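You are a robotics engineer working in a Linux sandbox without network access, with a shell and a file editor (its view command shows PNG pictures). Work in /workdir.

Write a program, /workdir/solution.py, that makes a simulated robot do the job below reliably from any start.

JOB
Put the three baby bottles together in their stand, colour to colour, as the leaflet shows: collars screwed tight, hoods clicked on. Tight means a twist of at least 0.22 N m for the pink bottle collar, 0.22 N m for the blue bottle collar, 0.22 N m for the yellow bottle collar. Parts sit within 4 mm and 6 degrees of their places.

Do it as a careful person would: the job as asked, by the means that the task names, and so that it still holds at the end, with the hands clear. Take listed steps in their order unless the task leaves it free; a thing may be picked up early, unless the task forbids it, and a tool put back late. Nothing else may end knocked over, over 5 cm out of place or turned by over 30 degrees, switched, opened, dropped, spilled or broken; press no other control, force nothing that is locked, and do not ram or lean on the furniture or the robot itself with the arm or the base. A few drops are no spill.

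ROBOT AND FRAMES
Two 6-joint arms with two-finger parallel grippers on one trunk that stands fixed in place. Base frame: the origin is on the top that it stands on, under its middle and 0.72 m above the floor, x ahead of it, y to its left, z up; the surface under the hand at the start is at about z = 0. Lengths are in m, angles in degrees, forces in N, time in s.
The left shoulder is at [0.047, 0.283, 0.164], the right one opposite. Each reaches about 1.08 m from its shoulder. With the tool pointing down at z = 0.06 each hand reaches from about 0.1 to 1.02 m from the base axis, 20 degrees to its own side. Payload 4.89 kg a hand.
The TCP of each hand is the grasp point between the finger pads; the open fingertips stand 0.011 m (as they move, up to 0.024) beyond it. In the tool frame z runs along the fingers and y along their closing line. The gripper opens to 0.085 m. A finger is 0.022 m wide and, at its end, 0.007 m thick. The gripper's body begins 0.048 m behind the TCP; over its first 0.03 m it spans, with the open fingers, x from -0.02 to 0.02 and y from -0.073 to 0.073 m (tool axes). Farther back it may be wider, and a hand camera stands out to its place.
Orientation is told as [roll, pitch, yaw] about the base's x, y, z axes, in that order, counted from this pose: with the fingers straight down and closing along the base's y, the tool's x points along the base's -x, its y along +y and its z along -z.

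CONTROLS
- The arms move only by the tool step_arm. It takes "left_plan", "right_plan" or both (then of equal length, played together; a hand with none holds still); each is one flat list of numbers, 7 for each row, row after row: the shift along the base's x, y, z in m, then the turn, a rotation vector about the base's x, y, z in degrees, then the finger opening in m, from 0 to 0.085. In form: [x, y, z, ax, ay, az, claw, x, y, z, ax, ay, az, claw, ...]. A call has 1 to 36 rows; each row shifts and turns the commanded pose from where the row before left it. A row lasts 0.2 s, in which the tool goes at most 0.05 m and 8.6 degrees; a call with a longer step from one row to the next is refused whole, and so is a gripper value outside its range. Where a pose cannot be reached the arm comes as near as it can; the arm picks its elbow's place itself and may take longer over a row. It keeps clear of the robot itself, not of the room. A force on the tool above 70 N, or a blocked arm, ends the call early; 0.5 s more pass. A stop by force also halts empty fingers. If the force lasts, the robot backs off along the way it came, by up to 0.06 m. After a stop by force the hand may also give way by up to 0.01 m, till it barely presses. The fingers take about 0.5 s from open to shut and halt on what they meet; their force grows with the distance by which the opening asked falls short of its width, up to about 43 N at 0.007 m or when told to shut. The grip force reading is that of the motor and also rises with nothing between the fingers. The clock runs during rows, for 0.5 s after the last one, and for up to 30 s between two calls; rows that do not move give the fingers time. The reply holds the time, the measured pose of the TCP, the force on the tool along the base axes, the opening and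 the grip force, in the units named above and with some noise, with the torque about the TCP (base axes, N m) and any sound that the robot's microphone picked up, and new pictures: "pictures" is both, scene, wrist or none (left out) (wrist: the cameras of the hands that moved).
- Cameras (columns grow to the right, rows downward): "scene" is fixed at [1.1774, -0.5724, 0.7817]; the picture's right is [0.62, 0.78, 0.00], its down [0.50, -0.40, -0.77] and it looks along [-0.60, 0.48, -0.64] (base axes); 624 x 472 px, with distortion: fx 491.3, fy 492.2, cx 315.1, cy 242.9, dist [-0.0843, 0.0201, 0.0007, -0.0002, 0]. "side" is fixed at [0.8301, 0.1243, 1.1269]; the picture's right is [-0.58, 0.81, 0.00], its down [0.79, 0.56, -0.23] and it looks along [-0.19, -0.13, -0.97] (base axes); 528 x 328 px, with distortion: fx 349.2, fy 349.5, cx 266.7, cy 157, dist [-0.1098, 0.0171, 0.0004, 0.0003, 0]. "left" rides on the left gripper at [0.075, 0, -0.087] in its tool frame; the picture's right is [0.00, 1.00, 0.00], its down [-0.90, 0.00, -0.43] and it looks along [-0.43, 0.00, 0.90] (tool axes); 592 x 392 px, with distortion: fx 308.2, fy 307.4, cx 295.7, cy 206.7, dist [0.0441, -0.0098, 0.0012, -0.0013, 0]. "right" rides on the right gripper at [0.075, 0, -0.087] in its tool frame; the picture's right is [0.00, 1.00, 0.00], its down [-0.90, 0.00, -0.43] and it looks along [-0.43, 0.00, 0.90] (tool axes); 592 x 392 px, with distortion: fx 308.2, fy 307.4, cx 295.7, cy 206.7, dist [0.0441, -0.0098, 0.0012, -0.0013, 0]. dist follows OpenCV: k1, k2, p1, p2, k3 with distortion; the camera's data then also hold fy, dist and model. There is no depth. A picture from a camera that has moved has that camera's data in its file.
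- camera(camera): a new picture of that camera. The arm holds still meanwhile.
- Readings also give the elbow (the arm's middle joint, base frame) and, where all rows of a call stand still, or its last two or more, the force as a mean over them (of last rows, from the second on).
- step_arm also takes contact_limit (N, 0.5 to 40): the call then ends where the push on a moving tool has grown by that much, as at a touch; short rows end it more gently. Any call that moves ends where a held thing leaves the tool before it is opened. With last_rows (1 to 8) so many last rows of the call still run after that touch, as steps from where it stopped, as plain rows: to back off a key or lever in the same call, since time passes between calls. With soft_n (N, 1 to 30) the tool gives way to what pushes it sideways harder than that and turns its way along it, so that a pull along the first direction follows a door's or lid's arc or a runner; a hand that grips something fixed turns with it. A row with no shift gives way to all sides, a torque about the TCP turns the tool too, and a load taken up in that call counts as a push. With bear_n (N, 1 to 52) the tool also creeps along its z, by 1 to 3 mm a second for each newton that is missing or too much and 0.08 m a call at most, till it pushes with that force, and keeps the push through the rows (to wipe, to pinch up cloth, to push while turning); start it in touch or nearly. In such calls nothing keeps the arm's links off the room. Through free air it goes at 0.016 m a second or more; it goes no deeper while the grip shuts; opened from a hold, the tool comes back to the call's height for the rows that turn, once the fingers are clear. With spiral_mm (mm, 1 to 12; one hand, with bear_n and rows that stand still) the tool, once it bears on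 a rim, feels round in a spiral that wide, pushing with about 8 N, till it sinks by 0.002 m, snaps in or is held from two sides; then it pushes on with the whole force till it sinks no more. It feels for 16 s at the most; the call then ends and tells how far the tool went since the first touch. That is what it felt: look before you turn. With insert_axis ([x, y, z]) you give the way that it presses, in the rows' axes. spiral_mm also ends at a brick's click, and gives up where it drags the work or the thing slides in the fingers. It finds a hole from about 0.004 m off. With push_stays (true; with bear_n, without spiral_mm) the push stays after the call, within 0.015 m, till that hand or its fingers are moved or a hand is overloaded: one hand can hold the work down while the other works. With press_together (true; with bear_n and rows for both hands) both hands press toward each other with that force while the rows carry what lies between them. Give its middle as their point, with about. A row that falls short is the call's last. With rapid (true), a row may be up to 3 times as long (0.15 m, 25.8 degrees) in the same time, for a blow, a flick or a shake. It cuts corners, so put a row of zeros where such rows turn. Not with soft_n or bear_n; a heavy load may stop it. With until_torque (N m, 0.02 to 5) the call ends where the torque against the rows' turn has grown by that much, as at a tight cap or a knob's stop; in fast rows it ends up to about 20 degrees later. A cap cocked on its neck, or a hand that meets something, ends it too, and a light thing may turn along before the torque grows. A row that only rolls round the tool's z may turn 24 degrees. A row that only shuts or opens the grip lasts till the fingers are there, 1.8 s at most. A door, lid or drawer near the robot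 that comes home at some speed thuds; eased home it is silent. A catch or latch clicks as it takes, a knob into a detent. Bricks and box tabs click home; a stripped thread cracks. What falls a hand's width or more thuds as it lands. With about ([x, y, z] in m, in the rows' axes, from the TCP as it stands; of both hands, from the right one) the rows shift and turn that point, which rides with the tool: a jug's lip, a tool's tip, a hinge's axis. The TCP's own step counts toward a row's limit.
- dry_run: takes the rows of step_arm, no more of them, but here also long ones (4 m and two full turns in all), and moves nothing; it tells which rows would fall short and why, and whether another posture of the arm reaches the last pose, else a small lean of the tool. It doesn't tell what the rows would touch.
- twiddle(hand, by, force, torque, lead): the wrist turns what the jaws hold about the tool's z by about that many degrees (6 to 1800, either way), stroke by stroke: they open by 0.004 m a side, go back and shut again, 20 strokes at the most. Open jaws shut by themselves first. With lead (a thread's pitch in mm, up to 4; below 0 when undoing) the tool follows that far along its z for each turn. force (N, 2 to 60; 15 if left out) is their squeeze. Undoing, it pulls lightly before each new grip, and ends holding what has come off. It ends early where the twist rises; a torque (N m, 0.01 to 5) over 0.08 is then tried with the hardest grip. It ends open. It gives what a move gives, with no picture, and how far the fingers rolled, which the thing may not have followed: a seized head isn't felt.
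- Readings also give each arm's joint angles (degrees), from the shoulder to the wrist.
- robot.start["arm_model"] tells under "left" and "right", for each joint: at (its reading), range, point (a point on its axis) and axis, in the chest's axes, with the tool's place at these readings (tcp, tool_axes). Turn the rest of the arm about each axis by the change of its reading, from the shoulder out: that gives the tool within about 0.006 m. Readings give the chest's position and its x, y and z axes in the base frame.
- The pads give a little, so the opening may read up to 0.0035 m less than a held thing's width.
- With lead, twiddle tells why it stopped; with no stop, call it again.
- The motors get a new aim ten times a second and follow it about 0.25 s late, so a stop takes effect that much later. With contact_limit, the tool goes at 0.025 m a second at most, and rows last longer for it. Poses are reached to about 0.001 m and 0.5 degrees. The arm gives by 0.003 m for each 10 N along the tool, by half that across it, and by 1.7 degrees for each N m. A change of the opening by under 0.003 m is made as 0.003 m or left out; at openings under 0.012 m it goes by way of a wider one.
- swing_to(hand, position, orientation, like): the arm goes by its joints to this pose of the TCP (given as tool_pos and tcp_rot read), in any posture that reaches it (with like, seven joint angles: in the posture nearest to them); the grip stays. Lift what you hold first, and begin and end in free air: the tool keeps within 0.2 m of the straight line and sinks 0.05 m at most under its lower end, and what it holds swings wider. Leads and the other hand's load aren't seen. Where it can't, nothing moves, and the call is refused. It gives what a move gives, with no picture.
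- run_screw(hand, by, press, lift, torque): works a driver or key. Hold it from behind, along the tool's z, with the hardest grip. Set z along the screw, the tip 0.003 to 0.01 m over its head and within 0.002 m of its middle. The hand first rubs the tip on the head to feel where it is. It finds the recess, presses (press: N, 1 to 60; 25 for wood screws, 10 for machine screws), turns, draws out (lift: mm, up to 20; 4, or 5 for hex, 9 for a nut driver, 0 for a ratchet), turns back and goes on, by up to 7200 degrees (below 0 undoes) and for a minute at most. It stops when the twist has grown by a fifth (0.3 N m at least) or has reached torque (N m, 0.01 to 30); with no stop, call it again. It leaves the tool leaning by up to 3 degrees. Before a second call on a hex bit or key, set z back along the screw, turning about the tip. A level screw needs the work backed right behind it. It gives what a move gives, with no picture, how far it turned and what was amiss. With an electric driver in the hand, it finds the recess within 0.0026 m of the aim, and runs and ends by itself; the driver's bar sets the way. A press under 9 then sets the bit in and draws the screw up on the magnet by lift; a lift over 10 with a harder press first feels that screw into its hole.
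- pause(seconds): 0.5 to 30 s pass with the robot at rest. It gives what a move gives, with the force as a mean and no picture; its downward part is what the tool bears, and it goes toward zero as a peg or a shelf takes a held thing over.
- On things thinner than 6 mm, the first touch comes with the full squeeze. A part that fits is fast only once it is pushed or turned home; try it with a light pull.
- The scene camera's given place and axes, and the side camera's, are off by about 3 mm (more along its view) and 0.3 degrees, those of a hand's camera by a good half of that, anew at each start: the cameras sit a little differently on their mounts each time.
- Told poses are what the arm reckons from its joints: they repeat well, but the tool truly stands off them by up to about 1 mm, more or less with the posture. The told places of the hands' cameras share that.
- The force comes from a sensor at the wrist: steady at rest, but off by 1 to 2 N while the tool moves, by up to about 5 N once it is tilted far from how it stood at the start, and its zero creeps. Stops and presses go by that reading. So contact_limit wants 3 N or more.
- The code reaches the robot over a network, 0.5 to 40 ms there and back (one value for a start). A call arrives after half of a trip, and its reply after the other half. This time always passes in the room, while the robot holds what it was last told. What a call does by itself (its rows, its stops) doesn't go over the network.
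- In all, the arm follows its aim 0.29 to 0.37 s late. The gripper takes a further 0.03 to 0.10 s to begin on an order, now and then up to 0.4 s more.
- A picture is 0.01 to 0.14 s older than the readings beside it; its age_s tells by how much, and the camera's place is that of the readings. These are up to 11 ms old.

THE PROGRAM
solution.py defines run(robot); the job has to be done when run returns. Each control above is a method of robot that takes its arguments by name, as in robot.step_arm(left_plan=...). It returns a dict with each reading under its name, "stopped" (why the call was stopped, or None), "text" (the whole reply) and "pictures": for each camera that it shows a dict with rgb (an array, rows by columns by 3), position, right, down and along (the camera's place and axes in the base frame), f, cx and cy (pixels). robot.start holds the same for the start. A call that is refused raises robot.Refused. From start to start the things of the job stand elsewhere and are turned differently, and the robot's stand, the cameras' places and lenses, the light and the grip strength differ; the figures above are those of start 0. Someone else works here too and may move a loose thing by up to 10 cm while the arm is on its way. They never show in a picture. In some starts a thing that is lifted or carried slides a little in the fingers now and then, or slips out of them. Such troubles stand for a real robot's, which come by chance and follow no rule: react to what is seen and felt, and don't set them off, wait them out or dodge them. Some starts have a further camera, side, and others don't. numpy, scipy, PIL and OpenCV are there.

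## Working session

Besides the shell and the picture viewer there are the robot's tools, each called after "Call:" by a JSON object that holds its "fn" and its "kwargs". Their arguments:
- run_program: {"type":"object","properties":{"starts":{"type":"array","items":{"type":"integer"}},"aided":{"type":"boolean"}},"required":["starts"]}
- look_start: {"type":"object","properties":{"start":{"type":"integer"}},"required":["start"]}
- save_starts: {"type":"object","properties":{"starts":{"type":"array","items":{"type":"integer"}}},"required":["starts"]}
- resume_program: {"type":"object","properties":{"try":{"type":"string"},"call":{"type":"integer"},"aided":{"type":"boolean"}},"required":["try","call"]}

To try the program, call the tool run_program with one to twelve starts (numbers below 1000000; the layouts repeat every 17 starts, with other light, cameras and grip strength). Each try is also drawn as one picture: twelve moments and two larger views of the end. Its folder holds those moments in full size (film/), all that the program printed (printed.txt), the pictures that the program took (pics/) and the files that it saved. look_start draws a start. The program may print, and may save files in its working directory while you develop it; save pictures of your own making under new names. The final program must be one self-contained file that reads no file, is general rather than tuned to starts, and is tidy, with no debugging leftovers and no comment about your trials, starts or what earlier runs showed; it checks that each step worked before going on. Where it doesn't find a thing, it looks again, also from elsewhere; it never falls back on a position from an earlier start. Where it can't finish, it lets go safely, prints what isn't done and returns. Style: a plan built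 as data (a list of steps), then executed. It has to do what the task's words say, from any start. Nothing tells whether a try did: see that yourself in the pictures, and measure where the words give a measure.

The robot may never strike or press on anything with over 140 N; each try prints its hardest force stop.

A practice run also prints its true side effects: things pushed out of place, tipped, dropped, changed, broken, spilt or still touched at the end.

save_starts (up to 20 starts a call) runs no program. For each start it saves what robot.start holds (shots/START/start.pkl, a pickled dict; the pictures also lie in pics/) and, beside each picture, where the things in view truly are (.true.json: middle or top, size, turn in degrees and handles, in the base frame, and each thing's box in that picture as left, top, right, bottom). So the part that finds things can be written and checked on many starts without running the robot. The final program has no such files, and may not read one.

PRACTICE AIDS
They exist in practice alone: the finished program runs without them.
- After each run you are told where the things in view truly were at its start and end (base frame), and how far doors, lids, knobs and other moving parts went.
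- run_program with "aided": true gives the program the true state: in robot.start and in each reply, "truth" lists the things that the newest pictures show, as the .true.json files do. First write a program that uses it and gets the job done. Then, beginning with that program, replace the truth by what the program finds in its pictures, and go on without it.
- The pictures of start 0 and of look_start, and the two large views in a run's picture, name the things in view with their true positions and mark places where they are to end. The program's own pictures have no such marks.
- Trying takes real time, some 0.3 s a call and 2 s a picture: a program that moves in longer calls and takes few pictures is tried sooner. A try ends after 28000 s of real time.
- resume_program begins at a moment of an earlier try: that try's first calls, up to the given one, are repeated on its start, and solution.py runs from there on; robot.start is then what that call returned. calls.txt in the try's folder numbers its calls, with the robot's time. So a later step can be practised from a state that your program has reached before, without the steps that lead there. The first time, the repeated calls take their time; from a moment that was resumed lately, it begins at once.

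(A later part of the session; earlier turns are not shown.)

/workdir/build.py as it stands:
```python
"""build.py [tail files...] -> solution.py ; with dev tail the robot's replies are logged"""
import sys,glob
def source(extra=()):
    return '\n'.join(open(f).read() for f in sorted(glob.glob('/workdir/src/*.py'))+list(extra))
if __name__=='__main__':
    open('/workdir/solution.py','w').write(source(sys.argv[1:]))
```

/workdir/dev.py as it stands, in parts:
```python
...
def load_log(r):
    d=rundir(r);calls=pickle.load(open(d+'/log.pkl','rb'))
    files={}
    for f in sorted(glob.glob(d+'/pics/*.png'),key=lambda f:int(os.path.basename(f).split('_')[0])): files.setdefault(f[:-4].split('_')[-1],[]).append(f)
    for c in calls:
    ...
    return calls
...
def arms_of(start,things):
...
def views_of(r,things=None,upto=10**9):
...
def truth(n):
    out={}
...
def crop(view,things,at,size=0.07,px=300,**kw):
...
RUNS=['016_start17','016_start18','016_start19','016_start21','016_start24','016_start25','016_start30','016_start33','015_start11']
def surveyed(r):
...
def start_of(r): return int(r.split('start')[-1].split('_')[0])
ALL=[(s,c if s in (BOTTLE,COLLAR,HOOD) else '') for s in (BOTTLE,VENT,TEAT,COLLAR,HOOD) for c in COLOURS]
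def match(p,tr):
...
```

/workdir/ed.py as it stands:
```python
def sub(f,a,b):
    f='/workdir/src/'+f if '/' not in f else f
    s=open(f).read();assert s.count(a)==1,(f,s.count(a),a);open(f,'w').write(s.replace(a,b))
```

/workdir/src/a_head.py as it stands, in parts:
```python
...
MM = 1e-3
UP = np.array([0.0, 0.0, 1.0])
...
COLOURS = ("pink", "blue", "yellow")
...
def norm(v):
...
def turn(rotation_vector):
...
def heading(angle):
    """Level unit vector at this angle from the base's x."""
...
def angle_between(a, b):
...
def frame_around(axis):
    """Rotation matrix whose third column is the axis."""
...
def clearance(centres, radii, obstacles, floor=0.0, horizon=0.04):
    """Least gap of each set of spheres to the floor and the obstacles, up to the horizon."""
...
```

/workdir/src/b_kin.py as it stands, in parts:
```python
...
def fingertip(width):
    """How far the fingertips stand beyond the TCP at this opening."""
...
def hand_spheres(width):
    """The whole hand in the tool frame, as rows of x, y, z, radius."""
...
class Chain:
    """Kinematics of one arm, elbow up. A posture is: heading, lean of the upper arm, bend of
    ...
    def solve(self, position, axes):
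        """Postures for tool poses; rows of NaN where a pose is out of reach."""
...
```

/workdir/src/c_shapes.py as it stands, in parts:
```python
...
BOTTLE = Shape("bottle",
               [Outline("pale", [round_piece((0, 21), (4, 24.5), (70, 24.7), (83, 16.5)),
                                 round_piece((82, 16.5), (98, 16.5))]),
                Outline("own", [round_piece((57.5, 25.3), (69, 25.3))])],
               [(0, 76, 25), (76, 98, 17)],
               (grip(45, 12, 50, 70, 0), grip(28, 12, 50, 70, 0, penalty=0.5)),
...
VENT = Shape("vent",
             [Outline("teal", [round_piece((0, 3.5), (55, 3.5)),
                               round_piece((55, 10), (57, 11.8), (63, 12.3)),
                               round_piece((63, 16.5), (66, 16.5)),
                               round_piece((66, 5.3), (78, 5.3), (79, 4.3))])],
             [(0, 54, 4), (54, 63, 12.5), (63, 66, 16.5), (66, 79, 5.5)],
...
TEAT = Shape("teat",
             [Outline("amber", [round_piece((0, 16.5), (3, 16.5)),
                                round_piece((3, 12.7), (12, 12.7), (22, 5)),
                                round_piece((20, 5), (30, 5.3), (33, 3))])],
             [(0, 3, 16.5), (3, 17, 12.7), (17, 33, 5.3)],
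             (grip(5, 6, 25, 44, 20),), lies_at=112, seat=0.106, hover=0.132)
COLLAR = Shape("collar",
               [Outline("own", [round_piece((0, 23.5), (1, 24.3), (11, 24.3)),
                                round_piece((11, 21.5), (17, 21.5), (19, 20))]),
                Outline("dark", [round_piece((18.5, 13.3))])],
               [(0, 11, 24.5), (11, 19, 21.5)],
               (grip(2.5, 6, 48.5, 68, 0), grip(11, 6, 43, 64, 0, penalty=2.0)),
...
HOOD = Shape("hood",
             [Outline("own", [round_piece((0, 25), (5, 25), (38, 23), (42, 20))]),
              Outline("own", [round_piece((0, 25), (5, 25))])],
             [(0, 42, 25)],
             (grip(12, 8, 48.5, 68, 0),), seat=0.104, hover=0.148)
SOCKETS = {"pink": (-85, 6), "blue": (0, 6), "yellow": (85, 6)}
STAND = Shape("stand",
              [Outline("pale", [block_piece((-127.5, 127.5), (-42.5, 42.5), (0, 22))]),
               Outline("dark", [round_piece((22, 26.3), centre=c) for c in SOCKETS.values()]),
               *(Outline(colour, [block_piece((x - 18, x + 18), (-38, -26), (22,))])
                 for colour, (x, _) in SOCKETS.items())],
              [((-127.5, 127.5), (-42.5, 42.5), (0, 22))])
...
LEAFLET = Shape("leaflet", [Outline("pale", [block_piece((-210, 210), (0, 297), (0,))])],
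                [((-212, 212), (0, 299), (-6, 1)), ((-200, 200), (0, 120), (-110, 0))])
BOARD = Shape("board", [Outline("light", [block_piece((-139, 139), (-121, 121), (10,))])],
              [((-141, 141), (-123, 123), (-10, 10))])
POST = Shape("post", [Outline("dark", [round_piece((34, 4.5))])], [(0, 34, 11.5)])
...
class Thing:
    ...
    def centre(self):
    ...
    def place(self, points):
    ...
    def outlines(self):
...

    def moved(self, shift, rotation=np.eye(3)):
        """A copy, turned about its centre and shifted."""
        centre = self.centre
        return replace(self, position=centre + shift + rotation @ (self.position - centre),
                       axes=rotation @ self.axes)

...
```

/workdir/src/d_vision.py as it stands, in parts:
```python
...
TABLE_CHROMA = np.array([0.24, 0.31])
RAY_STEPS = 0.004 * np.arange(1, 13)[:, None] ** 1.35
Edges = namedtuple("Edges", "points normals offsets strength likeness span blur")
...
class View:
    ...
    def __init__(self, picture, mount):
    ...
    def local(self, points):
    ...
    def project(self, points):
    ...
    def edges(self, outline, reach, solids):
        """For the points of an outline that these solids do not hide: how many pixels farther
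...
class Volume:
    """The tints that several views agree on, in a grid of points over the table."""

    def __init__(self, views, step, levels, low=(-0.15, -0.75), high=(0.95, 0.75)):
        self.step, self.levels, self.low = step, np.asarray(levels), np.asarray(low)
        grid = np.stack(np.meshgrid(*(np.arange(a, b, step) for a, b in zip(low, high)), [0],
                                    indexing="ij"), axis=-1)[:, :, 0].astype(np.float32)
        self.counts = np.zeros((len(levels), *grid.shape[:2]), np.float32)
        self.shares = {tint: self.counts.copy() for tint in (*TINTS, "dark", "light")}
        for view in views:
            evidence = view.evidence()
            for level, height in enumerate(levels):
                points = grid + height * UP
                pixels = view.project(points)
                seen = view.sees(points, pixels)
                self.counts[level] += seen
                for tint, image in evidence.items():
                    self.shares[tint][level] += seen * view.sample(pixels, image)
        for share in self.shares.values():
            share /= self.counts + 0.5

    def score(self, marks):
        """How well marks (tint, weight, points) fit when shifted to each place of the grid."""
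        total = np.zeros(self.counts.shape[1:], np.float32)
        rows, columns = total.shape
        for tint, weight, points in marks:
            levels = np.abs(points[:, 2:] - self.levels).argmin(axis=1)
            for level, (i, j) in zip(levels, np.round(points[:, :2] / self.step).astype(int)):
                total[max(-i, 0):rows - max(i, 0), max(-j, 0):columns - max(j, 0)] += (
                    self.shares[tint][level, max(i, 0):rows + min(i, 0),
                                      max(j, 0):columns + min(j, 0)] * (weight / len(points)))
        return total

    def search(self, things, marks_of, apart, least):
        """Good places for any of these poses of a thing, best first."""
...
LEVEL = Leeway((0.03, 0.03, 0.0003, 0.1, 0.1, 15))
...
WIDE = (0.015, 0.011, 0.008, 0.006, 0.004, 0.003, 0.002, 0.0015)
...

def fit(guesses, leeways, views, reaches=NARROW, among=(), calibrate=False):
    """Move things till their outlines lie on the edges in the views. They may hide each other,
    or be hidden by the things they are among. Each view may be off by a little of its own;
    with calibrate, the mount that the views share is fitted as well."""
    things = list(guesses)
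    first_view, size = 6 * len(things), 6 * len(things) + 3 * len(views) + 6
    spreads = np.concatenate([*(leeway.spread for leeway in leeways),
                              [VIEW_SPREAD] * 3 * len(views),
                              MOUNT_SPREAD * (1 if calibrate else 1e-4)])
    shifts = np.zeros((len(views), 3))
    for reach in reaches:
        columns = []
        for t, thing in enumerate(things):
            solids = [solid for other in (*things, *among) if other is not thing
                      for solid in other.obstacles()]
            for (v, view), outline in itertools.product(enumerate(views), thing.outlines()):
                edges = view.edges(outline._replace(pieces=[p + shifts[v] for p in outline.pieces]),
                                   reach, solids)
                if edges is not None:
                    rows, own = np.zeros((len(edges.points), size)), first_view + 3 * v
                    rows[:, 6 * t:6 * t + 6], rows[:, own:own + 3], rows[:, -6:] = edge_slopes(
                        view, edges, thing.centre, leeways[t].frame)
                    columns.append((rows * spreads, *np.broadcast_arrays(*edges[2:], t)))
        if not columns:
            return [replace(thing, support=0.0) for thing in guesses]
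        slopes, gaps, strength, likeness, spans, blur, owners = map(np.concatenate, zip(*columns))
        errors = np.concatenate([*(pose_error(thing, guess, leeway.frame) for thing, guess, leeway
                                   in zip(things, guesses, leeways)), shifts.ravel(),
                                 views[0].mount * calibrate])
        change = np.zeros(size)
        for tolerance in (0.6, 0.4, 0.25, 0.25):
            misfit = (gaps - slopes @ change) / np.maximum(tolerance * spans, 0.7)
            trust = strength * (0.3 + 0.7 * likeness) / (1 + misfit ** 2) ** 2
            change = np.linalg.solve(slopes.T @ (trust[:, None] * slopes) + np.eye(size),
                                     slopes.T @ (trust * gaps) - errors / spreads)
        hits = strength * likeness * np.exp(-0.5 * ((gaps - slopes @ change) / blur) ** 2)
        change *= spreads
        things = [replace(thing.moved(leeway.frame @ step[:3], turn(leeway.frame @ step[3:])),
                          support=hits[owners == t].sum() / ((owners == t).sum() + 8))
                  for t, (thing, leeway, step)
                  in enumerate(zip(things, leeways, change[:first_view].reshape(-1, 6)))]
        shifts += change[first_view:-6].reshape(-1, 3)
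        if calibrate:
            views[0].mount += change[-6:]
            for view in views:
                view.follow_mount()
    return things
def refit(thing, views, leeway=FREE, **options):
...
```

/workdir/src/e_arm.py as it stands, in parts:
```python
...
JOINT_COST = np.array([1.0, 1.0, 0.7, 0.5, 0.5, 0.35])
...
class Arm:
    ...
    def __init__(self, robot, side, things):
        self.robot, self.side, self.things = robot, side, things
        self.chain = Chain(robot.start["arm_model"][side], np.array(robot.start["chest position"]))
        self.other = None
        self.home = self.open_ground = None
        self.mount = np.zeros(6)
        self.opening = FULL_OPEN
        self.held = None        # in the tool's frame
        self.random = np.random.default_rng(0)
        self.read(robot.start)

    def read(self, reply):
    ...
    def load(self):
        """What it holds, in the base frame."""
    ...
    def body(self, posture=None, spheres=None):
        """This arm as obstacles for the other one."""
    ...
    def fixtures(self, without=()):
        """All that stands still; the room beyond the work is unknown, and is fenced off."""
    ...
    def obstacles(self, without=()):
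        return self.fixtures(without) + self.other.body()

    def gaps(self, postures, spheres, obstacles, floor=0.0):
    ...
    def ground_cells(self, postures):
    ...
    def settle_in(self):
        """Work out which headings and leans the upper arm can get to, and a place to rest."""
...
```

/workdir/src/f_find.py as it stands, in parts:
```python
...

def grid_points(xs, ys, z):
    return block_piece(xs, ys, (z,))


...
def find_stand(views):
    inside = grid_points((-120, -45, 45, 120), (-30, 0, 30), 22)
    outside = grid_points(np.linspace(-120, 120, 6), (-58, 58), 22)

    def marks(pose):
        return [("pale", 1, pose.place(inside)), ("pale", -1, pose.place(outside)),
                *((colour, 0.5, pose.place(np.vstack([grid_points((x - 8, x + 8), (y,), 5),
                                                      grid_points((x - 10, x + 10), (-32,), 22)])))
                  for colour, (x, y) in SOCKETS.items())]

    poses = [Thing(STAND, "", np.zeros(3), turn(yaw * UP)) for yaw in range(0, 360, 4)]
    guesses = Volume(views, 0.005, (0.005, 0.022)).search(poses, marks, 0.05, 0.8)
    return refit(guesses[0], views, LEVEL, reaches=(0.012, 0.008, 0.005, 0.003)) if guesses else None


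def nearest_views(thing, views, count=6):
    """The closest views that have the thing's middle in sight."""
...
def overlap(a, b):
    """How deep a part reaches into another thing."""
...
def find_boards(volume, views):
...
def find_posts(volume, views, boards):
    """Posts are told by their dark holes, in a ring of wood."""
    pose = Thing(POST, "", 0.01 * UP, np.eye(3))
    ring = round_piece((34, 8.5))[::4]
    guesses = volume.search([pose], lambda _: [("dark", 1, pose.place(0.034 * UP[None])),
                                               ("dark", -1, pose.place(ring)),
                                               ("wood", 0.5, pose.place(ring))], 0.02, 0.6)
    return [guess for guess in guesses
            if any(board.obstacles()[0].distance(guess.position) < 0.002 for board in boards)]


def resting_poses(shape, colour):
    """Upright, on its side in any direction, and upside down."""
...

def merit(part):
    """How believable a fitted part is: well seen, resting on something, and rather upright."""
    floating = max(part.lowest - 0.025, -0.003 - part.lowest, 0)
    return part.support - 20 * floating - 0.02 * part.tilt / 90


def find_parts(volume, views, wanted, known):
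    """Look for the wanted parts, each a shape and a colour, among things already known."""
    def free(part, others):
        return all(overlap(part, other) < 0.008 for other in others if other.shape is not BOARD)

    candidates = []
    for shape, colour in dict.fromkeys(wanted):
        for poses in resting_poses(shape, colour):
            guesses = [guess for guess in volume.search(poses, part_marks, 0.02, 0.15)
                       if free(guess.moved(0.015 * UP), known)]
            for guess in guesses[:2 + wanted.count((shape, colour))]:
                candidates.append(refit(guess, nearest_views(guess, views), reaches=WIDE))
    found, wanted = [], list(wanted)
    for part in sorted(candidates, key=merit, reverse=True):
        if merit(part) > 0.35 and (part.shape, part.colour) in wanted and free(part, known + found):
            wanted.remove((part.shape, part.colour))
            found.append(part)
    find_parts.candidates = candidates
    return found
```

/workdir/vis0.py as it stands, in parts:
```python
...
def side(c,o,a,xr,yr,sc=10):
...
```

```bash
cd /workdir && python3 - <<'EOF'
from ed import sub
sub('d_vision.py','''            for (v, view), outline in itertools.product(enumerate(views), thing.outlines()):
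                edges''','''            for (v, view), (o, outline) in itertools.product(enumerate(views),
                                                             enumerate(thing.outlines())):
                edges''')
sub('d_vision.py','*np.broadcast_arrays(*edges[2:], t)))','*np.broadcast_arrays(*edges[2:], t, o)))')
sub('d_vision.py','''        slopes, gaps, strength, likeness, spans, blur, owners = map(np.concatenate, zip(*columns))
''','''        slopes, gaps, strength, likeness, spans, blur, owners, outlines = map(np.concatenate,
                                                                              zip(*columns))
''')
sub('d_vision.py','support=hits[owners == t].sum() / ((owners == t).sum() + 8))','support=support_of(hits[owners == t], outlines[owners == t]))')
sub('d_vision.py','''def fit(guesses,''','''def support_of(hits, outlines):
    """The share of points that lie on an edge; each of a thing's outlines has to show."""
    counts = np.bincount(outlines)
    shares = (np.bincount(outlines, hits) + 1) / (counts + 2)
    return np.prod(shares ** (counts / max(len(hits), 1))) * len(hits) / (len(hits) + 8)


def fit(guesses,''')
sub('d_vision.py','def __init__(self, views, step, levels, low=(-0.15, -0.75), high=(0.95, 0.75)):','def __init__(self, views, step, levels, low=TABLE[0], high=TABLE[1]):')
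sub('d_vision.py','''RAY_STEPS =''','''TABLE = np.array([[-0.1, -0.69], [0.9, 0.69]])      # where things are sought
RAY_STEPS =''')
sub('c_shapes.py','''    def moved(self, shift, rotation=np.eye(3)):''','''    def become(self, fitted):
        self.position, self.axes, self.support = fitted.position, fitted.axes, fitted.support

    def moved(self, shift, rotation=np.eye(3)):''')
src=open('src/f_find.py').read()
a=src.index('def merit(part)')
src=src[:a]+'''def merit(part):
    """How believable a fitted part is: well seen, resting on something, and rather upright."""
    floating = (8 * max(part.lowest - 0.014, 0) + 20 * max(part.lowest - 0.026, 0)
                + 20 * max(-0.004 - part.lowest, 0))
    return part.support - floating - 0.02 * part.tilt / 90


def find_parts(volume, views, wanted, fixed, candidates):
    """The most believable set of the wanted parts, each given as a shape and a colour, from
    earlier candidates and from what the views show between the fixed things."""
    def free(part, others):
        return all(overlap(part, other) < 0.008 for other in others)

    fixed = [thing for thing in fixed if thing.shape not in (BOARD, POST)]
    candidates = list(candidates)
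    for shape, colour in dict.fromkeys(wanted):
        for poses in resting_poses(shape, colour):
            guesses = [guess for guess in volume.search(poses, part_marks, 0.02, 0.15)
                       if free(guess.moved(0.012 * UP), fixed)]
            for guess in guesses[:2 + wanted.count((shape, colour))]:
                candidates.append(refit(guess, nearest_views(guess, views), reaches=WIDE))
    found, wanted = [], list(wanted)
    for part in sorted(candidates, key=merit, reverse=True):
        kind = part.shape, part.colour
        if merit(part) > BELIEVABLE and kind in wanted and free(part, fixed + found):
            wanted.remove(kind)
            found.append(part)
    return found
'''
src=src.replace('''def grid_points(xs''','''BELIEVABLE = 0.27       # least support for a thing to count as seen
PART_LEVELS = np.arange(0.009, 0.11, 0.007)


def grid_points(xs''')
src=src.replace('''    return refit(guesses[0], views, LEVEL, reaches=(0.012, 0.008, 0.005, 0.003)) if guesses else None''','''    return refit(guesses[0], views, LEVEL, reaches=WIDE[:-2]) if guesses else None''')
src=src.replace('("wood", 0.5, pose.place(ring))], 0.02, 0.6)','("wood", 0.5, pose.place(ring))], 0.02, 0.8)')
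open('src/f_find.py','w').write(src)
EOF
cat > t5.py <<'EOF'
from dev import *
import dev
for r in [RUNS[int(i)] for i in sys.argv[1:]]:
    vs,things,L,Rr=surveyed(r);tr=truth(start_of(r))
    vol=Volume(vs,0.004,PART_LEVELS)
    boards=find_boards(vol,vs);posts=find_posts(vol,vs,boards)
    cands=[];_r=dev.refit
    def rf(*a,**k):
        x=_r(*a,**k);cands.append(x);return x
    dev.refit=rf;parts=find_parts(vol,vs,ALL,things,[]);dev.refit=_r
    out=[]
    for p in sorted(parts,key=lambda p:p.shape.name):
        t=match(p,tr);e=(p.centre-t['centre'])*1e3
        rivals=[c for c in cands if norm(c.centre-p.centre)<0.03 and (c.shape is not p.shape or c.colour!=p.colour or angle_between(c.axis,p.axis)>40)]
        rv=max(rivals,key=merit,default=None)
        if norm(e)>4 or abs(p.tilt-t['tilt'])>10 or merit(p)<0.42 or (rv and merit(rv)>merit(p)-0.1): out.append(f'{p} e={norm(e):.0f} t{p.tilt:.0f}/{t["tilt"]} {p.support:.2f} '+(f'<{rv} {rv.tilt:.0f} {merit(rv):.2f}>' if rv else ''))
    far=[c for c in cands if all(norm(c.centre-t['centre'])>0.04 for t in tr[:]) and overlap(c,things[1])<0.008]
    print(r,len(parts),len(posts),out,'ghost',[(str(c),c.centre.round(2).tolist(),round(float(merit(c)),2)) for c in sorted(far,key=merit)[-1:]])
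    pickle.dump([(p.shape.name,p.colour,p.position,p.axes) for p in parts+boards+posts+things],open(f'v/{r}.pkl','wb'))
EOF
python3 t5.py 0 1 2 3 4 5 6 7 8
```

```text
016_start17 13 3 [] ghost [('yellow collar', [0.06, 0.24, 0.03], 0.31)]
016_start18 13 3 ['pink hood e=1 t25/22 0.52 <pink hood 162 0.43>', 'teat e=5 t14/0 0.59 <teat 123 0.52>', 'teat e=4 t28/21 0.45 <teat 148 0.04>', 'vent e=4 t3/0 0.57 <vent 91 -0.08>'] ghost [('teat', [0.7, -0.44, 0.02], 0.41)]
016_start19 14 3 [] ghost [('yellow hood', [0.39, 0.05, 0.04], 0.34)]
016_start21 13 3 ['pink hood e=1 t13/16 0.51 <pink hood 167 0.42>'] ghost [('teat', [-0.09, -0.16, 0.02], 0.46)]
016_start24 14 3 ['yellow bottle e=1 t1/0 0.39 <pink bottle 1 0.08>', 'pink hood e=5 t5/0 0.45 <pink hood 177 0.40>', 'teat e=3 t17/37 0.49 <teat 125 0.45>'] ghost [('yellow hood', [0.42, 0.11, 0.04], 0.36)]
016_start25 15 3 ['yellow bottle e=1 t92/90 0.40 '] ghost [('teat', [0.82, -0.58, 0.03], 0.37)]
016_start30 14 3 ['teat e=974 t27/25 0.43 ', 'vent e=4 t2/0 0.74 '] ghost [('teat', [-0.08, 0.67, 0.02], 0.42)]
016_start33 14 3 ['yellow hood e=2 t2/0 0.55 <yellow hood 178 0.52>', 'pink hood e=1 t2/0 0.45 <pink hood 174 0.36>'] ghost [('pink hood', [0.41, -0.01, 0.04], 0.42)]
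015_start11 13 1 ['teat e=605 t28/0 0.42 <teat 157 0.25>', 'vent e=1 t1/0 0.36 <vent 171 0.05>'] ghost [('teat', [0.89, -0.26, 0.02], 0.41)]
```

```bash
cd /workdir && cat > t10.py <<'EOF'
from dev import *
import dev
for r in [RUNS[int(i)] for i in sys.argv[1:]]:
    vs,things,L,Rr=surveyed(r);tr=truth(start_of(r))
    vol=Volume(vs,0.004,PART_LEVELS)
    def at(tint,pts):
        ij=np.clip(np.round((pts[:,:2]-vol.low)/vol.step).astype(int),0,np.array(vol.counts.shape[1:])-1);l=np.abs(pts[:,2:]-vol.levels).argmin(1)
        return vol.shares[tint][l,ij[:,0],ij[:,1]].mean(),vol.counts[l,ij[:,0],ij[:,1]].mean()
    gs=[]
    for poses in resting_poses(TEAT,''):
        for g in vol.search(poses,part_marks,0.02,0.15)[:7]:
            c=refit(g,nearest_views(g,vs),reaches=WIDE)
            if c.support<0.33: continue
            d=min(norm(c.centre-t['centre']) for t in tr if t['name']=='bottle teat')
            w,n=at('wood',c.centre*[1,1,0]+0.04*heading(np.arange(0,360,20.)))
            gs.append(f"{'R' if d<0.015 else 'g'} v{g.support:.2f} s{c.support:.2f} w{w:.2f} n{n:.0f}")
    print(r,' | '.join(gs))
    for t in tr:
        if t['name']=='bottle teat':
            c=np.array(t['centre']);print('    ',c,t['tilt'],'amber %.2f n %.0f'%at('amber',c[None]),end='')
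    print()
EOF
python3 t10.py 0 1 2 3 4 6 7 8
```

```text
016_start17 R v0.79 s0.68 w0.69 n7 | R v0.73 s0.73 w0.73 n8 | R v0.53 s0.61 w0.83 n7 | g v0.79 s0.36 w0.68 n7 | g v0.72 s0.57 w0.73 n7 | R v0.65 s0.40 w0.81 n7 | g v0.49 s0.33 w0.37 n3
     [ 0.594 -0.436  0.023] 31 amber 0.76 n 7     [ 0.565 -0.306  0.027] 0 amber 0.75 n 6     [ 0.64  -0.231  0.027] 0 amber 0.91 n 7
016_start18 R v0.74 s0.45 w0.75 n5 | R v0.73 s0.51 w0.75 n5 | R v0.70 s0.59 w0.75 n2 | g v0.47 s0.39 w0.28 n2 | g v0.45 s0.38 w0.00 n1 | g v0.79 s0.40 w0.69 n5 | g v0.77 s0.55 w0.75 n2 | g v0.62 s0.38 w0.30 n3 | g v0.58 s0.41 w0.34 n1 | g v0.61 s0.65 w0.75 n2 | g v0.48 s0.44 w0.33 n2 | g v0.46 s0.34 w0.35 n1
     [ 0.583 -0.367  0.027] 0 amber 0.80 n 2     [ 0.548 -0.196  0.027] 0 amber 0.89 n 4     [ 0.624 -0.168  0.021] 21 amber 0.91 n 5
016_start19 R v0.80 s0.76 w0.87 n7 | R v0.69 s0.69 w0.69 n6 | R v0.67 s0.69 w0.73 n5 | g v0.48 s0.34 w0.06 n2 | g v0.80 s0.54 w0.86 n7 | g v0.76 s0.51 w0.74 n6 | R v0.74 s0.41 w0.72 n5 | g v0.64 s0.35 w0.05 n2 | g v0.59 s0.46 w0.07 n3 | g v0.54 s0.47 w0.74 n5 | g v0.49 s0.68 w0.71 n6 | g v0.49 s0.61 w0.86 n7
     [ 0.604 -0.439  0.021] 22 amber 0.81 n 4     [ 0.448 -0.311  0.027] 0 amber 0.73 n 6     [ 0.619 -0.2    0.027] 0 amber 0.92 n 6
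016_start21 R v0.72 s0.73 w0.82 n6 | R v0.68 s0.55 w0.59 n5 | R v0.64 s0.57 w0.84 n6 | g v0.51 s0.40 w0.05 n1 | g v0.81 s0.45 w0.81 n6 | g v0.76 s0.41 w0.58 n5 | g v0.69 s0.37 w0.82 n6 | g v0.67 s0.38 w0.06 n1 | g v0.62 s0.33 w0.34 n2 | g v0.57 s0.50 w0.00 n1 | g v0.53 s0.62 w0.82 n6 | g v0.52 s0.36 w0.04 n1
     [ 0.509 -0.539  0.022] 22 amber 0.90 n 5     [ 0.487 -0.473  0.027] 0 amber 0.36 n 5     [ 0.552 -0.383  0.027] 0 amber 0.35 n 5
016_start24 R v0.70 s0.67 w0.85 n8 | R v0.69 s0.61 w0.76 n7 | R v0.69 s0.49 w0.81 n6 | g v0.51 s0.34 w0.09 n4 | g v0.75 s0.40 w0.86 n7 | g v0.73 s0.35 w0.81 n7 | g v0.69 s0.48 w0.87 n6 | g v0.64 s0.33 w0.00 n1 | g v0.50 s0.51 w0.85 n8
     [ 0.659 -0.187  0.022] 27 amber 0.93 n 8     [ 0.657 -0.343  0.023] 37 amber 0.70 n 6     [ 0.552 -0.283  0.027] 0 amber 0.93 n 7
016_start30 R v0.70 s0.68 w0.73 n5 | R v0.61 s0.67 w0.67 n3 | g v0.54 s0.42 w0.01 n1 | g v0.53 s0.43 w0.00 n1 | g v0.52 s0.35 w0.20 n1 | g v0.72 s0.50 w0.77 n5 | R v0.69 s0.40 w0.59 n3 | g v0.66 s0.41 w0.00 n1 | g v0.65 s0.38 w0.04 n1 | g v0.57 s0.59 w0.57 n3 | g v0.56 s0.37 w0.01 n1 | g v0.52 s0.42 w0.00 n1 | g v0.51 s0.33 w0.03 n1
     [ 0.172 -0.27   0.022] 25 amber 0.19 n 2     [ 0.261 -0.271  0.027] 0 amber 0.70 n 5     [ 0.337 -0.238  0.022] 25 amber 0.54 n 5
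016_start33 R v0.72 s0.64 w0.77 n9 | R v0.63 s0.63 w0.71 n7 | R v0.61 s0.58 w0.69 n7 | g v0.67 s0.41 w0.71 n7 | g v0.65 s0.50 w0.68 n7 | g v0.50 s0.39 w0.62 n2 | g v0.50 s0.37 w0.49 n1
     [ 0.65  -0.316  0.027] 0 amber 0.78 n 7     [ 0.562 -0.281  0.027] 0 amber 0.88 n 6     [ 0.633 -0.132  0.027] 0 amber 0.94 n 9
015_start11 R v0.72 s0.72 w0.77 n10 | R v0.69 s0.70 w0.80 n10 | g v0.51 s0.38 w0.06 n3 | g v0.50 s0.42 w0.35 n4 | R v0.50 s0.67 w0.71 n6 | g v0.74 s0.55 w0.76 n9 | g v0.69 s0.44 w0.77 n10 | g v0.66 s0.38 w0.00 n1 | g v0.62 s0.36 w0.05 n1
     [ 0.217 -0.21   0.027] 0 amber 0.28 n 4     [ 0.3   -0.128  0.027] 0 amber 0.76 n 9     [0.212 0.061 0.027] 0 amber 0.92 n 10
```

```bash
cd /workdir && python3 - <<'EOF'
from ed import sub
sub('d_vision.py','''    def score(self, marks):''','''    def on_table(self, place):
        """Whether this place was seen more than once, and with wood all round it."""
        ring = place[:2] + 0.055 * heading(np.arange(0, 360, 15.0))[:, :2]
        cells = np.clip(np.round((ring - self.low) / self.step).astype(int), 0,
                        np.array(self.counts.shape[1:]) - 1)
        return (self.shares["wood"][0][tuple(cells.T)].mean() > 0.36
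                and self.counts[0][tuple(cells.T)].mean() > 1.3)

    def score(self, marks):''')
sub('f_find.py','''                       if free(guess.moved(0.012 * UP), fixed)]''','''                       if volume.on_table(guess.centre) and free(guess.moved(0.012 * UP), fixed)]''')
sub('e_arm.py','''        self.held = None        # in the tool's frame
''','''        self.held = None        # in the tool's frame
        self.claims = []        # postures that it is about to take
''')
sub('e_arm.py','''        return self.fixtures(without) + self.other.body()
''','''        return self.fixtures(without) + [solid for posture in (None, *self.other.claims)
                                         for solid in self.other.body(posture)]
''')
EOF
cat > src/g_grasp.py <<'EOF'

# ---------------------------------------------------------------------------- choosing grasps

APPROACH = 0.06         # the hand comes and goes this far along its fingers
LIFT = 0.06
ROLLS = np.arange(0, 360, 10.0)
SLANTS = (0, 15, -15, 30, -30, 45, -45, 60, -60, 70, -70, 80, -80, 90, -90)
Grasp = namedtuple("Grasp", "cost arm grip held posture")


def in_hand(part, grip, slant):
    """The part in the tool's frame, with its axis at this angle to the fingers."""
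    sine, cosine = np.sin(np.radians(slant)), np.cos(np.radians(slant))
    axis, tip = np.array([sine, 0, -cosine]), fingertip(grip.width)
    anchor = np.array([-0.005 * sine, 0, tip - grip.depth])
    corner = np.array([-0.011 * np.sign(sine), 0, tip])
    foot = anchor - axis * ((anchor - corner) @ axis + grip.low)
    return replace(part, position=foot, axes=np.column_stack([[-cosine, 0, -sine], [0, 1, 0], axis]))


def fits_hand(held, grip):
    """Whether nothing but the pads touches a part that is held like this."""
    hand = np.vstack([hand_spheres(grip.width), hand_spheres(grip.opening)])
    hand = hand[hand[:, 3] > 0]
    return clearance(hand[:, :3], hand[:, 3], held.obstacles(), floor=-1.0) > 0.001


def tool_poses(held, part):
    """The poses of the tool, all round the part's axis, in which it has the part like this."""
    axes = frame_around(part.axis) @ turn(ROLLS[:, None] * UP) @ frame_around(held.axis).T
    return part.position - axes @ held.position, axes


def crowding(gaps):
    return np.where(gaps > 0.0015, 4 * np.clip(1 - gaps / 0.014, 0, 1) ** 2, np.inf)


def hold_costs(arm, held, grip, part, rise, others, without=()):
    """For each of the tool's poses round the part: the posture, and how awkward it is to come
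    along the fingers, shut them and rise by this much with the part."""
    positions, axes = tool_poses(held, part)
    postures = arm.chain.solve(positions, axes)
    shut, wide = hand_spheres(grip.width), hand_spheres(grip.opening)
    boards = [thing for thing in arm.things if thing.shape is BOARD]
    hands = positions[:, None] + shut[:, :3] @ np.swapaxes(axes, 1, 2)
    ground = [solid for board in boards for solid in board.obstacles()]
    costs = np.where(clearance(hands, shut[:, 3], ground) > 0.0012, 0.0, np.inf)
    obstacles = arm.fixtures([part, *boards, *without]) + others
    stations = [(np.vstack([shut, wide]), 0, 0), (wide, APPROACH, 0), (wide, APPROACH / 2, 0),
                (wide, APPROACH / 4, 0), (shut, 0, rise), (shut, 0, rise / 2), (shut, 0, rise / 4)]
    gaps, slack = np.full(len(costs), np.inf), np.full(len(costs), np.inf)
    for spheres, back, up in stations:
        alive = np.isfinite(costs + crowding(gaps))
        there = arm.chain.solve(positions - back * axes[..., 2] + up * UP, axes)[alive]
        gaps[alive] = np.minimum(gaps[alive], arm.gaps(there, spheres, obstacles, floor=-0.012))
        slack[alive] = np.minimum(slack[alive], arm.chain.slack(there))
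    return postures, costs + crowding(gaps) + np.clip(1 - slack / 12, 0, 1)


def travel_costs(arm, postures):
    return np.nan_to_num(norm((postures - arm.posture) * JOINT_COST) / 300)


def best_grasps(arms, part, goal, chance):
    """Ways, best first, to take a part so that it can be put down as the goal stands."""
    grasps = [Grasp(np.inf, *[None] * 4)]
    options = [(grip.penalty + abs(slant) / 45 + chance.exponential(0.01), arm, grip, slant)
               for arm in arms for grip in part.shape.grips for slant in SLANTS]
    for penalty, arm, grip, slant in sorted(options, key=lambda option: option[0]):
        held = in_hand(part, grip, slant)
        if penalty > grasps[0].cost + 0.5 or not fits_hand(held, grip):
            continue
        others = arm.other.body(arm.other.home)
        postures, costs = hold_costs(arm, held, grip, part, LIFT, others)
        if np.isfinite(costs).any():
            costs += (penalty + travel_costs(arm, postures)
                      + angle_between(tool_poses(held, part)[1][..., 2], -UP) / 60
                      + hold_costs(arm, held, grip, goal, part.shape.hover - part.shape.seat,
                                   others, [part])[1].min())
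            grasps += [Grasp(costs[k], arm, grip, held, postures[k]) for k in np.argsort(costs)[:3]]
            grasps.sort(key=lambda grasp: grasp.cost)
    return [grasp for grasp in grasps if np.isfinite(grasp.cost)]
EOF
cat > t11.py <<'EOF'
from dev import *
SH={s.name:s for s in (BOTTLE,VENT,TEAT,COLLAR,HOOD,STAND,LEAFLET,BOARD,POST)}
def scene(r):
    things=[Thing(SH[n],c,p,a) for n,c,p,a in pickle.load(open(f'v/{r}.pkl','rb'))]
    L,R=arms_of(load_log(r)[0][2],things)
    for a in (L,R):
        head,lean,*_,spin=a.posture;lean=min(lean,0);a.posture=np.array([head,lean,65-lean,25,90,spin]);a.settle_in();a.posture=a.home
    return things,L,R
if __name__=='__main__':
  for r in [RUNS[int(i)] for i in sys.argv[1:]]:
    things,L,R=scene(r);st=[t for t in things if t.shape is STAND][0];out=[];t0=time.time()
    for sh in (BOTTLE,VENT,TEAT,COLLAR,HOOD):
        for i,c in enumerate(COLOURS):
            goal=Thing(sh,c,st.place(MM*np.array([*SOCKETS[c],0]))+sh.seat*UP,np.eye(3))
            ps=[t for t in things if t.shape is sh and t.colour in('',c) and not hasattr(t,'placed')]
            if ps:
                p=ps[0];g=best_grasps((L,R),p,goal,np.random.default_rng(0))
                out.append(f'{sh.name[0]}{p.tilt:.0f}:'+(f'{g[0].arm.side[0]}{np.degrees(np.arcsin(g[0].held.axis[0])):.0f}/{g[0].cost:.1f}' if g else 'NONE'))
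                things.remove(p)
            goal.placed=1;things.append(goal)
    print(r,round(time.time()-t0),' '.join(out))
EOF
python3 t5.py 0 1 2 3 4 5 6 7 8 | cut -c1-60; python3 t11.py 0 1 2 3 4 5 6 7 8
```

```text
016_start17 15 3 [] ghost [('teat', [0.46, 0.68, 0.02], 0.3)
016_start18 15 3 ['blue bottle e=5 t2/0 0.48 <blue bottle 16
016_start19 15 3 [] ghost [('yellow collar', [0.88, 0.51, 0.
016_start21 15 3 ['yellow bottle e=2 t0/0 0.42 <pink bottle 
016_start24 15 3 ['pink bottle e=2 t89/90 0.45 <pink hood 87
016_start25 15 3 ['yellow bottle e=1 t92/90 0.40 '] ghost [(
016_start30 14 3 ['vent e=4 t2/0 0.74 '] ghost [('vent', [0.
016_start33 15 3 ['yellow collar e=12 t127/18 0.39 <yellow c
015_start11 15 1 ['vent e=1 t1/0 0.36 <vent 171 0.05>'] ghos
016_start17 11 b2:r0/0.3 b90:NONE b1:r0/0.2 v1:r0/2.6 v79:r-60/5.6 v79:r-70/7.9 t1:r0/1.5 t0:r0/1.6 t29:r-30/2.2 c1:r0/1.3 c1:r-15/1.9 c16:NONE h15:r-15/2.3 h1:l0/1.7 h13:r-30/3.0
016_start18 10 b87:l80/5.4 b2:l0/0.5 b2:r0/0.2 v79:r60/5.0 v3:NONE v83:NONE t14:NONE t2:l0/1.7 t28:l15/2.2 c1:l0/1.2 c15:l-15/1.5 c0:l0/1.2 h25:r-15/2.2 h1:l0/1.8 h3:l0/1.8
016_start19 14 b1:r0/0.2 b0:r0/0.2 b0:r0/0.2 v1:r0/2.6 v79:r30/4.2 v1:r0/2.6 t1:r0/1.6 t2:r0/1.5 t19:r-15/1.9 c0:l0/1.2 c1:l0/1.1 c16:l0/1.4 h1:l0/1.8 h3:l0/1.8 h17:l-15/1.9
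016_start21 8 b90:NONE b89:NONE b0:NONE v79:r-60/4.3 v2:NONE v2:NONE t2:NONE t3:NONE t19:NONE c2:l0/1.2 c1:l0/1.2 c1:r0/1.2 h13:l-15/2.0 h1:l0/1.8 h1:l0/1.8
016_start24 10 b89:NONE b1:l-15/1.0 b1:r0/0.2 v1:l-30/3.9 v70:r60/4.1 v2:NONE t2:l-15/3.3 t28:l-15/2.5 t17:NONE c1:l0/1.2 c2:l0/1.2 c1:l0/1.2 h5:l0/1.9 h0:l0/1.8 h1:l0/1.8
016_start25 10 b89:NONE b1:r0/0.1 b92:NONE v80:l60/5.4 v78:NONE v79:r-70/4.3 t0:r0/1.5 t19:NONE t26:NONE c1:l0/1.2 c2:l0/1.2 c1:l0/1.2 h2:l0/1.8 h0:l0/1.8 h12:l-15/1.9
016_start30 11 b1:l0/0.3 b0:r0/0.4 b1:l0/0.2 v79:r-70/5.2 v2:r30/3.8 v78:r90/5.1 t7:r15/2.5 t19:r45/3.2 c1:r0/1.4 c2:r-30/2.4 c0:r0/1.4 h6:r0/2.0 h0:r0/2.0 h5:r-30/3.2
016_start33 16 b1:r0/0.3 b2:r0/0.3 b2:r0/0.2 v70:r-15/4.5 v70:r-30/4.0 v71:r30/4.0 t1:r0/1.6 t1:r0/1.6 t1:r0/1.6 c0:l-15/1.6 c0:l-30/2.2 c127:NONE h2:l0/1.8 h1:l0/1.7 h2:l0/1.8
015_start11 15 b1:l0/0.2 b1:r0/0.4 b0:l0/0.2 v79:r-15/4.0 v1:l0/2.6 v1:l0/2.7 t1:l0/1.5 t0:l0/1.6 t0:l-15/2.2 c1:r-15/1.9 c2:r-45/3.5 c1:r0/1.3 h22:r-30/3.1 h1:r-15/2.3 h2:r-30/3.5
```

```bash
cd /workdir && cat > t12.py <<'EOF'
from t11 import *
def why(arm,held,grip,part,without=()):
    pos,ax=tool_poses(held,part);po=arm.chain.solve(pos,ax);sp=np.vstack([hand_spheres(grip.width),hand_spheres(grip.opening)])
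    ok=arm.chain.slack(po)>0
    if not ok.any(): return 'ik'
    ok[ok]=arm.open_ground[arm.ground_cells(po[ok])]
    if not ok.any(): return 'ground'
    hands=pos[:,None]+sp[:,:3]@np.swapaxes(ax,1,2)
    rows={'floor':clearance(hands,sp[:,3],[t.obstacles()[0] for t in arm.things if t.shape is BOARD])[ok]}
    rows['self']=arm.chain.clearance(po[ok],sp,[],-0.012)
    rows['other']=arm.chain.clearance(po[ok],sp,arm.other.body(arm.other.home),-1)
    rows['fence']=arm.chain.clearance(po[ok],sp,arm.fixtures()[:3],-1)
    for i,t in enumerate(arm.things):
        if t is not part and t not in without and t.shape is not BOARD: rows[f'{t}{i}']=arm.chain.clearance(po[ok],sp,t.obstacles(),-1)
    M=np.array(list(rows.values()));k=M.min(0).argmax()
    return f'{list(rows)[M[:,k].argmin()]} {M[:,k].min()*1e3:.0f}'
if __name__=='__main__':
  things,L,R=scene(RUNS[int(sys.argv[1])]);st=[t for t in things if t.shape is STAND][0]
  print(L.home,R.home)
  for p in [t for t in things if t.shape.name==sys.argv[2]]:
    c=p.colour or 'blue';sh=p.shape
    goal=Thing(sh,c,st.place(MM*np.array([*SOCKETS[c],0]))+sh.seat*UP,np.eye(3))
    print(p,p.centre,round(p.tilt))
    for arm in (R,):
      for grip in sh.grips[:1]:
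        for s in ((0,30,-30) if p.tilt<45 else (45,60,-60,70,-70,80,90,-90)):
            h=in_hand(p,grip,s);print('  ',arm.side,s,fits_hand(h,grip),'pick',why(arm,h,grip,p),'| put',why(arm,h,grip,goal,[p]))
EOF
python3 t12.py 3 bottle;python3 t12.py 3 teat
```

```text
[ 40. -30.  95.   0.  90.   0.] [-10. -30.  95.   0.  90.   0.]
pink bottle [ 0.3007 -0.3792  0.0252] 90
   right 45 True pick ik | put stand21 28
   right 60 True pick ground | put stand21 28
   right -60 True pick ground | put floor 25
   right 70 True pick leaflet20 -48 | put stand21 17
   right -70 True pick leaflet20 -48 | put floor 1
   right 80 True pick leaflet20 -37 | put self -1
   right 90 True pick floor -2 | put self -4
   right -90 True pick floor -8 | put ik
blue bottle [ 0.4189 -0.5929  0.0271] 89
   right 45 True pick ground | put stand21 28
   right 60 True pick ground | put stand21 28
   right -60 True pick ground | put floor 25
   right 70 True pick ground | put stand21 17
   right -70 True pick ground | put floor 1
   right 80 True pick ground | put stand21 2
   right 90 True pick ground | put self -3
   right -90 True pick ground | put ik
yellow bottle [ 0.5799 -0.5057  0.0609] 0
   right 0 True pick ground | put stand21 28
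   right 30 True pick ground | put stand21 28
   right -30 True pick ground | put stand21 28
[ 40. -30.  95.   0.  90.   0.] [-10. -30.  95.   0.  90.   0.]
teat [ 0.486  -0.4742  0.0262] 2
   right 0 True pick ground | put floor 40
   right 30 True pick ground | put floor 40
   right -30 True pick ground | put floor 40
teat [ 0.5512 -0.3851  0.0265] 3
   right 0 True pick ground | put floor 40
   right 30 True pick ground | put floor 40
   right -30 True pick ground | put floor 40
teat [ 0.508  -0.5395  0.0213] 19
   right 0 True pick ground | put floor 40
   right 30 True pick ground | put floor 40
   right -30 True pick ground | put floor 40
```

```bash
cd /workdir && cat > t13.py <<'EOF'
from t11 import *
ims=[]
for r in RUNS:
    things,L,R=scene(r)
    im=np.full((360,340,3),255,np.uint8)
    def px(p): return (int(170-p[1]*220),int(270-p[0]*220))
    for t in things:
        pts=t.place(t.shape.points)
        cv2.polylines(im,[cv2.convexHull(np.array([px(p) for p in pts]))],True,(0,0,200) if t.shape is LEAFLET else (0,0,0),1)
        if t.shape is LEAFLET:
            top=pts[pts[:,2]>0.1];cv2.line(im,px(top[0]),px(top[1]),(0,0,255),3)
    for a in (L,R): cv2.circle(im,px(a.chain.base),17,(200,0,0),1)
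    cv2.putText(im,r[4:],(5,15),0,0.5,(0,0,0))
    g=np.hstack([np.pad(a.open_ground,2,constant_values=0) for a in (L,R)]).astype(np.uint8)*150+60
    g=cv2.resize(g,None,fx=1,fy=1,interpolation=0);im[360-g.shape[0]:,:0+g.shape[1]]=np.minimum(im[360-g.shape[0]:,:g.shape[1]],g[...,None]+45)
    ims.append(im)
    if '21' in r or '18' in r:
        for a in (L,R):
            print(r,a.side,a.chain.base,a.chain.shoulder_offset,[(h,[int(Chain.LOW[1]+2*k) for k in np.flatnonzero(a.open_ground[(h+150)//2])[[0,-1]]] if a.open_ground[(h+150)//2].any() else None) for h in range(-90,91,20)])
cv2.imwrite('v/a.png',np.vstack([np.hstack(ims[i:i+3]) for i in (0,3,6)]))
EOF
python3 t13.py
```

```text
016_start18 left [0.0598 0.42   0.1638] -0.13800071999999997 [(-90, [-21, 55]), (-70, [-31, 45]), (-50, [-35, 57]), (-30, [-31, 49]), (-10, [-35, 99]), (10, [-43, 97]), (30, [-55, 101]), (50, [-47, 49]), (70, [-49, 31]), (90, [-55, 21])]
016_start18 right [ 0.0598 -0.42    0.1638] 0.13803564999999998 [(-90, None), (-70, None), (-50, None), (-30, None), (-10, None), (10, [-33, 15]), (30, [-31, 31]), (50, [-35, 51]), (70, [-31, 45]), (90, [-21, 55])]
016_start21 left [0.06   0.42   0.1639] -0.13803359999999998 [(-90, [-21, 55]), (-70, [-31, 45]), (-50, [-35, 51]), (-30, [-31, 47]), (-10, [-35, 97]), (10, [-43, 99]), (30, [-55, 101]), (50, [-47, 49]), (70, [-51, 31]), (90, [-55, 21])]
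016_start21 right [ 0.06   -0.42    0.1639] 0.13799950000000002 [(-90, None), (-70, None), (-50, None), (-30, None), (-10, [-43, -7]), (10, [-35, 17]), (30, [-31, 35]), (50, [-35, 53]), (70, [-45, 45]), (90, [-33, 55])]
```

View /workdir/v/a.png

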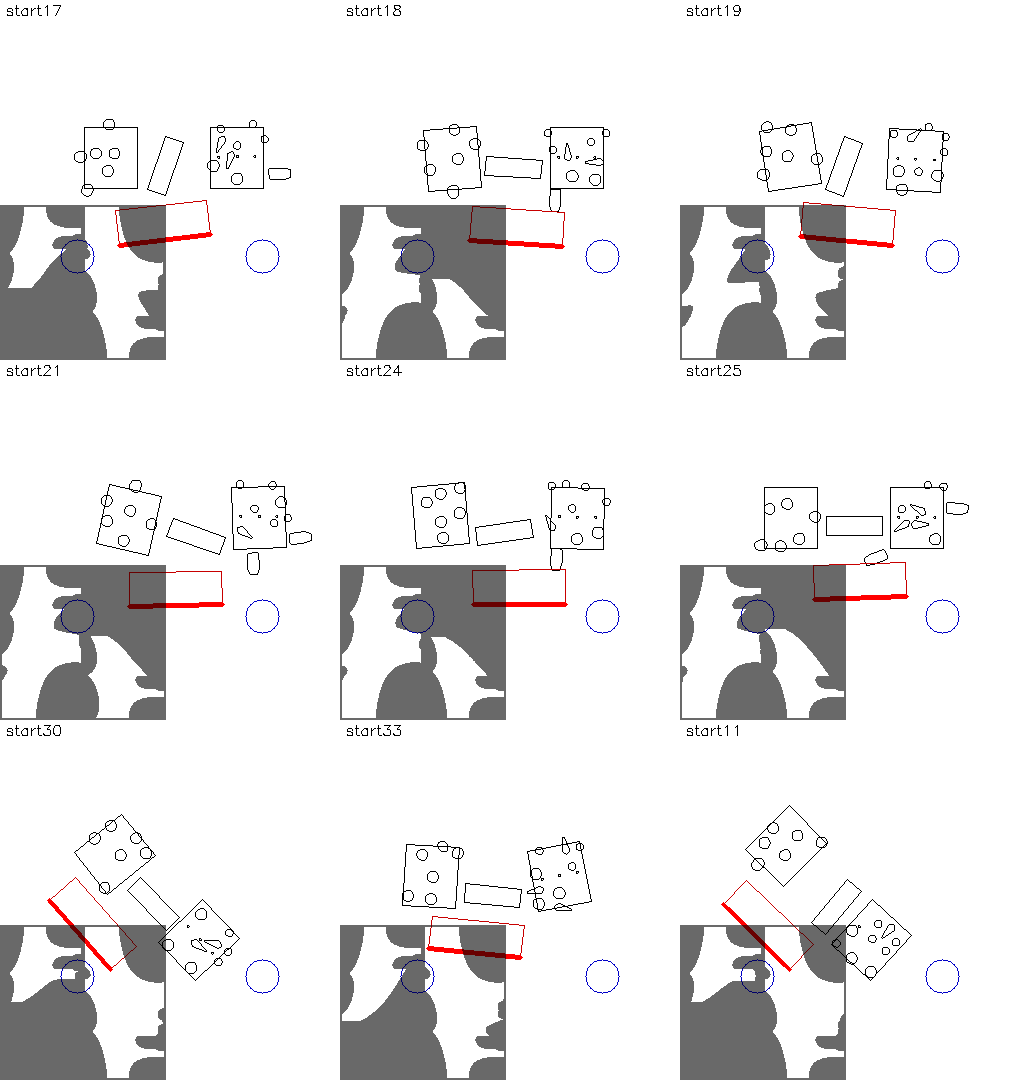

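```bash
cd /workdir && cat > t14.py <<'EOF'
from t11 import *
r=RUNS[int(sys.argv[1])]
things,L,R=scene(r);lf=[t for t in things if t.shape is LEAFLET][0]
print(lf.place(lf.shape.points), load_log(r)[0][2]['arm_model']['right']['range'], load_log(r)[0][2]['right_joint angles'],R.chain.wrist_offset,R.chain.hand)
vs,L,R=views_of(r,[],upto=60)
top=lf.place(lf.shape.points);c=top[top[:,2]>0.1];c=c[c[:,1].argmin()]
good=[v for v in vs if v.local(c[None])[0,2]>0.1 and (np.abs(v.project(c)-v.middle)<v.middle*0.95).all()]
print([(v.name,v.call) for v in good])
ims=[]
for v in good[:8]:
    v.hidden[:]=0
    ims.append(crop(v,[lf],c,size=0.2,px=380))
while len(ims)<8: ims.append(ims[0]*0)
cv2.imwrite('v/a.png',np.vstack([np.hstack(ims[i:i+4]) for i in (0,4)]))
EOF
python3 t14.py 3
```

```text
[[ 0.268  -0.2357  0.0037]
 [ 0.114  -0.2371  0.2577]
 [ 0.2615  0.1843  0.0022]
 [ 0.1075  0.1828  0.2562]] [[-170.0, 170.0], [-95.0, 112.0], [0.0, 0.0], [2.0, 164.0], [-66.0, 273.0], [-170.0, 170.0], [-175.0, 175.0]] [-4.9, -28.6, 0.0, 116.7, 88.0, 90.0, -4.9] 0.13398349999999998 0.24212048000000008
[('scene', 0), ('right', 4), ('scene', 5)]
```

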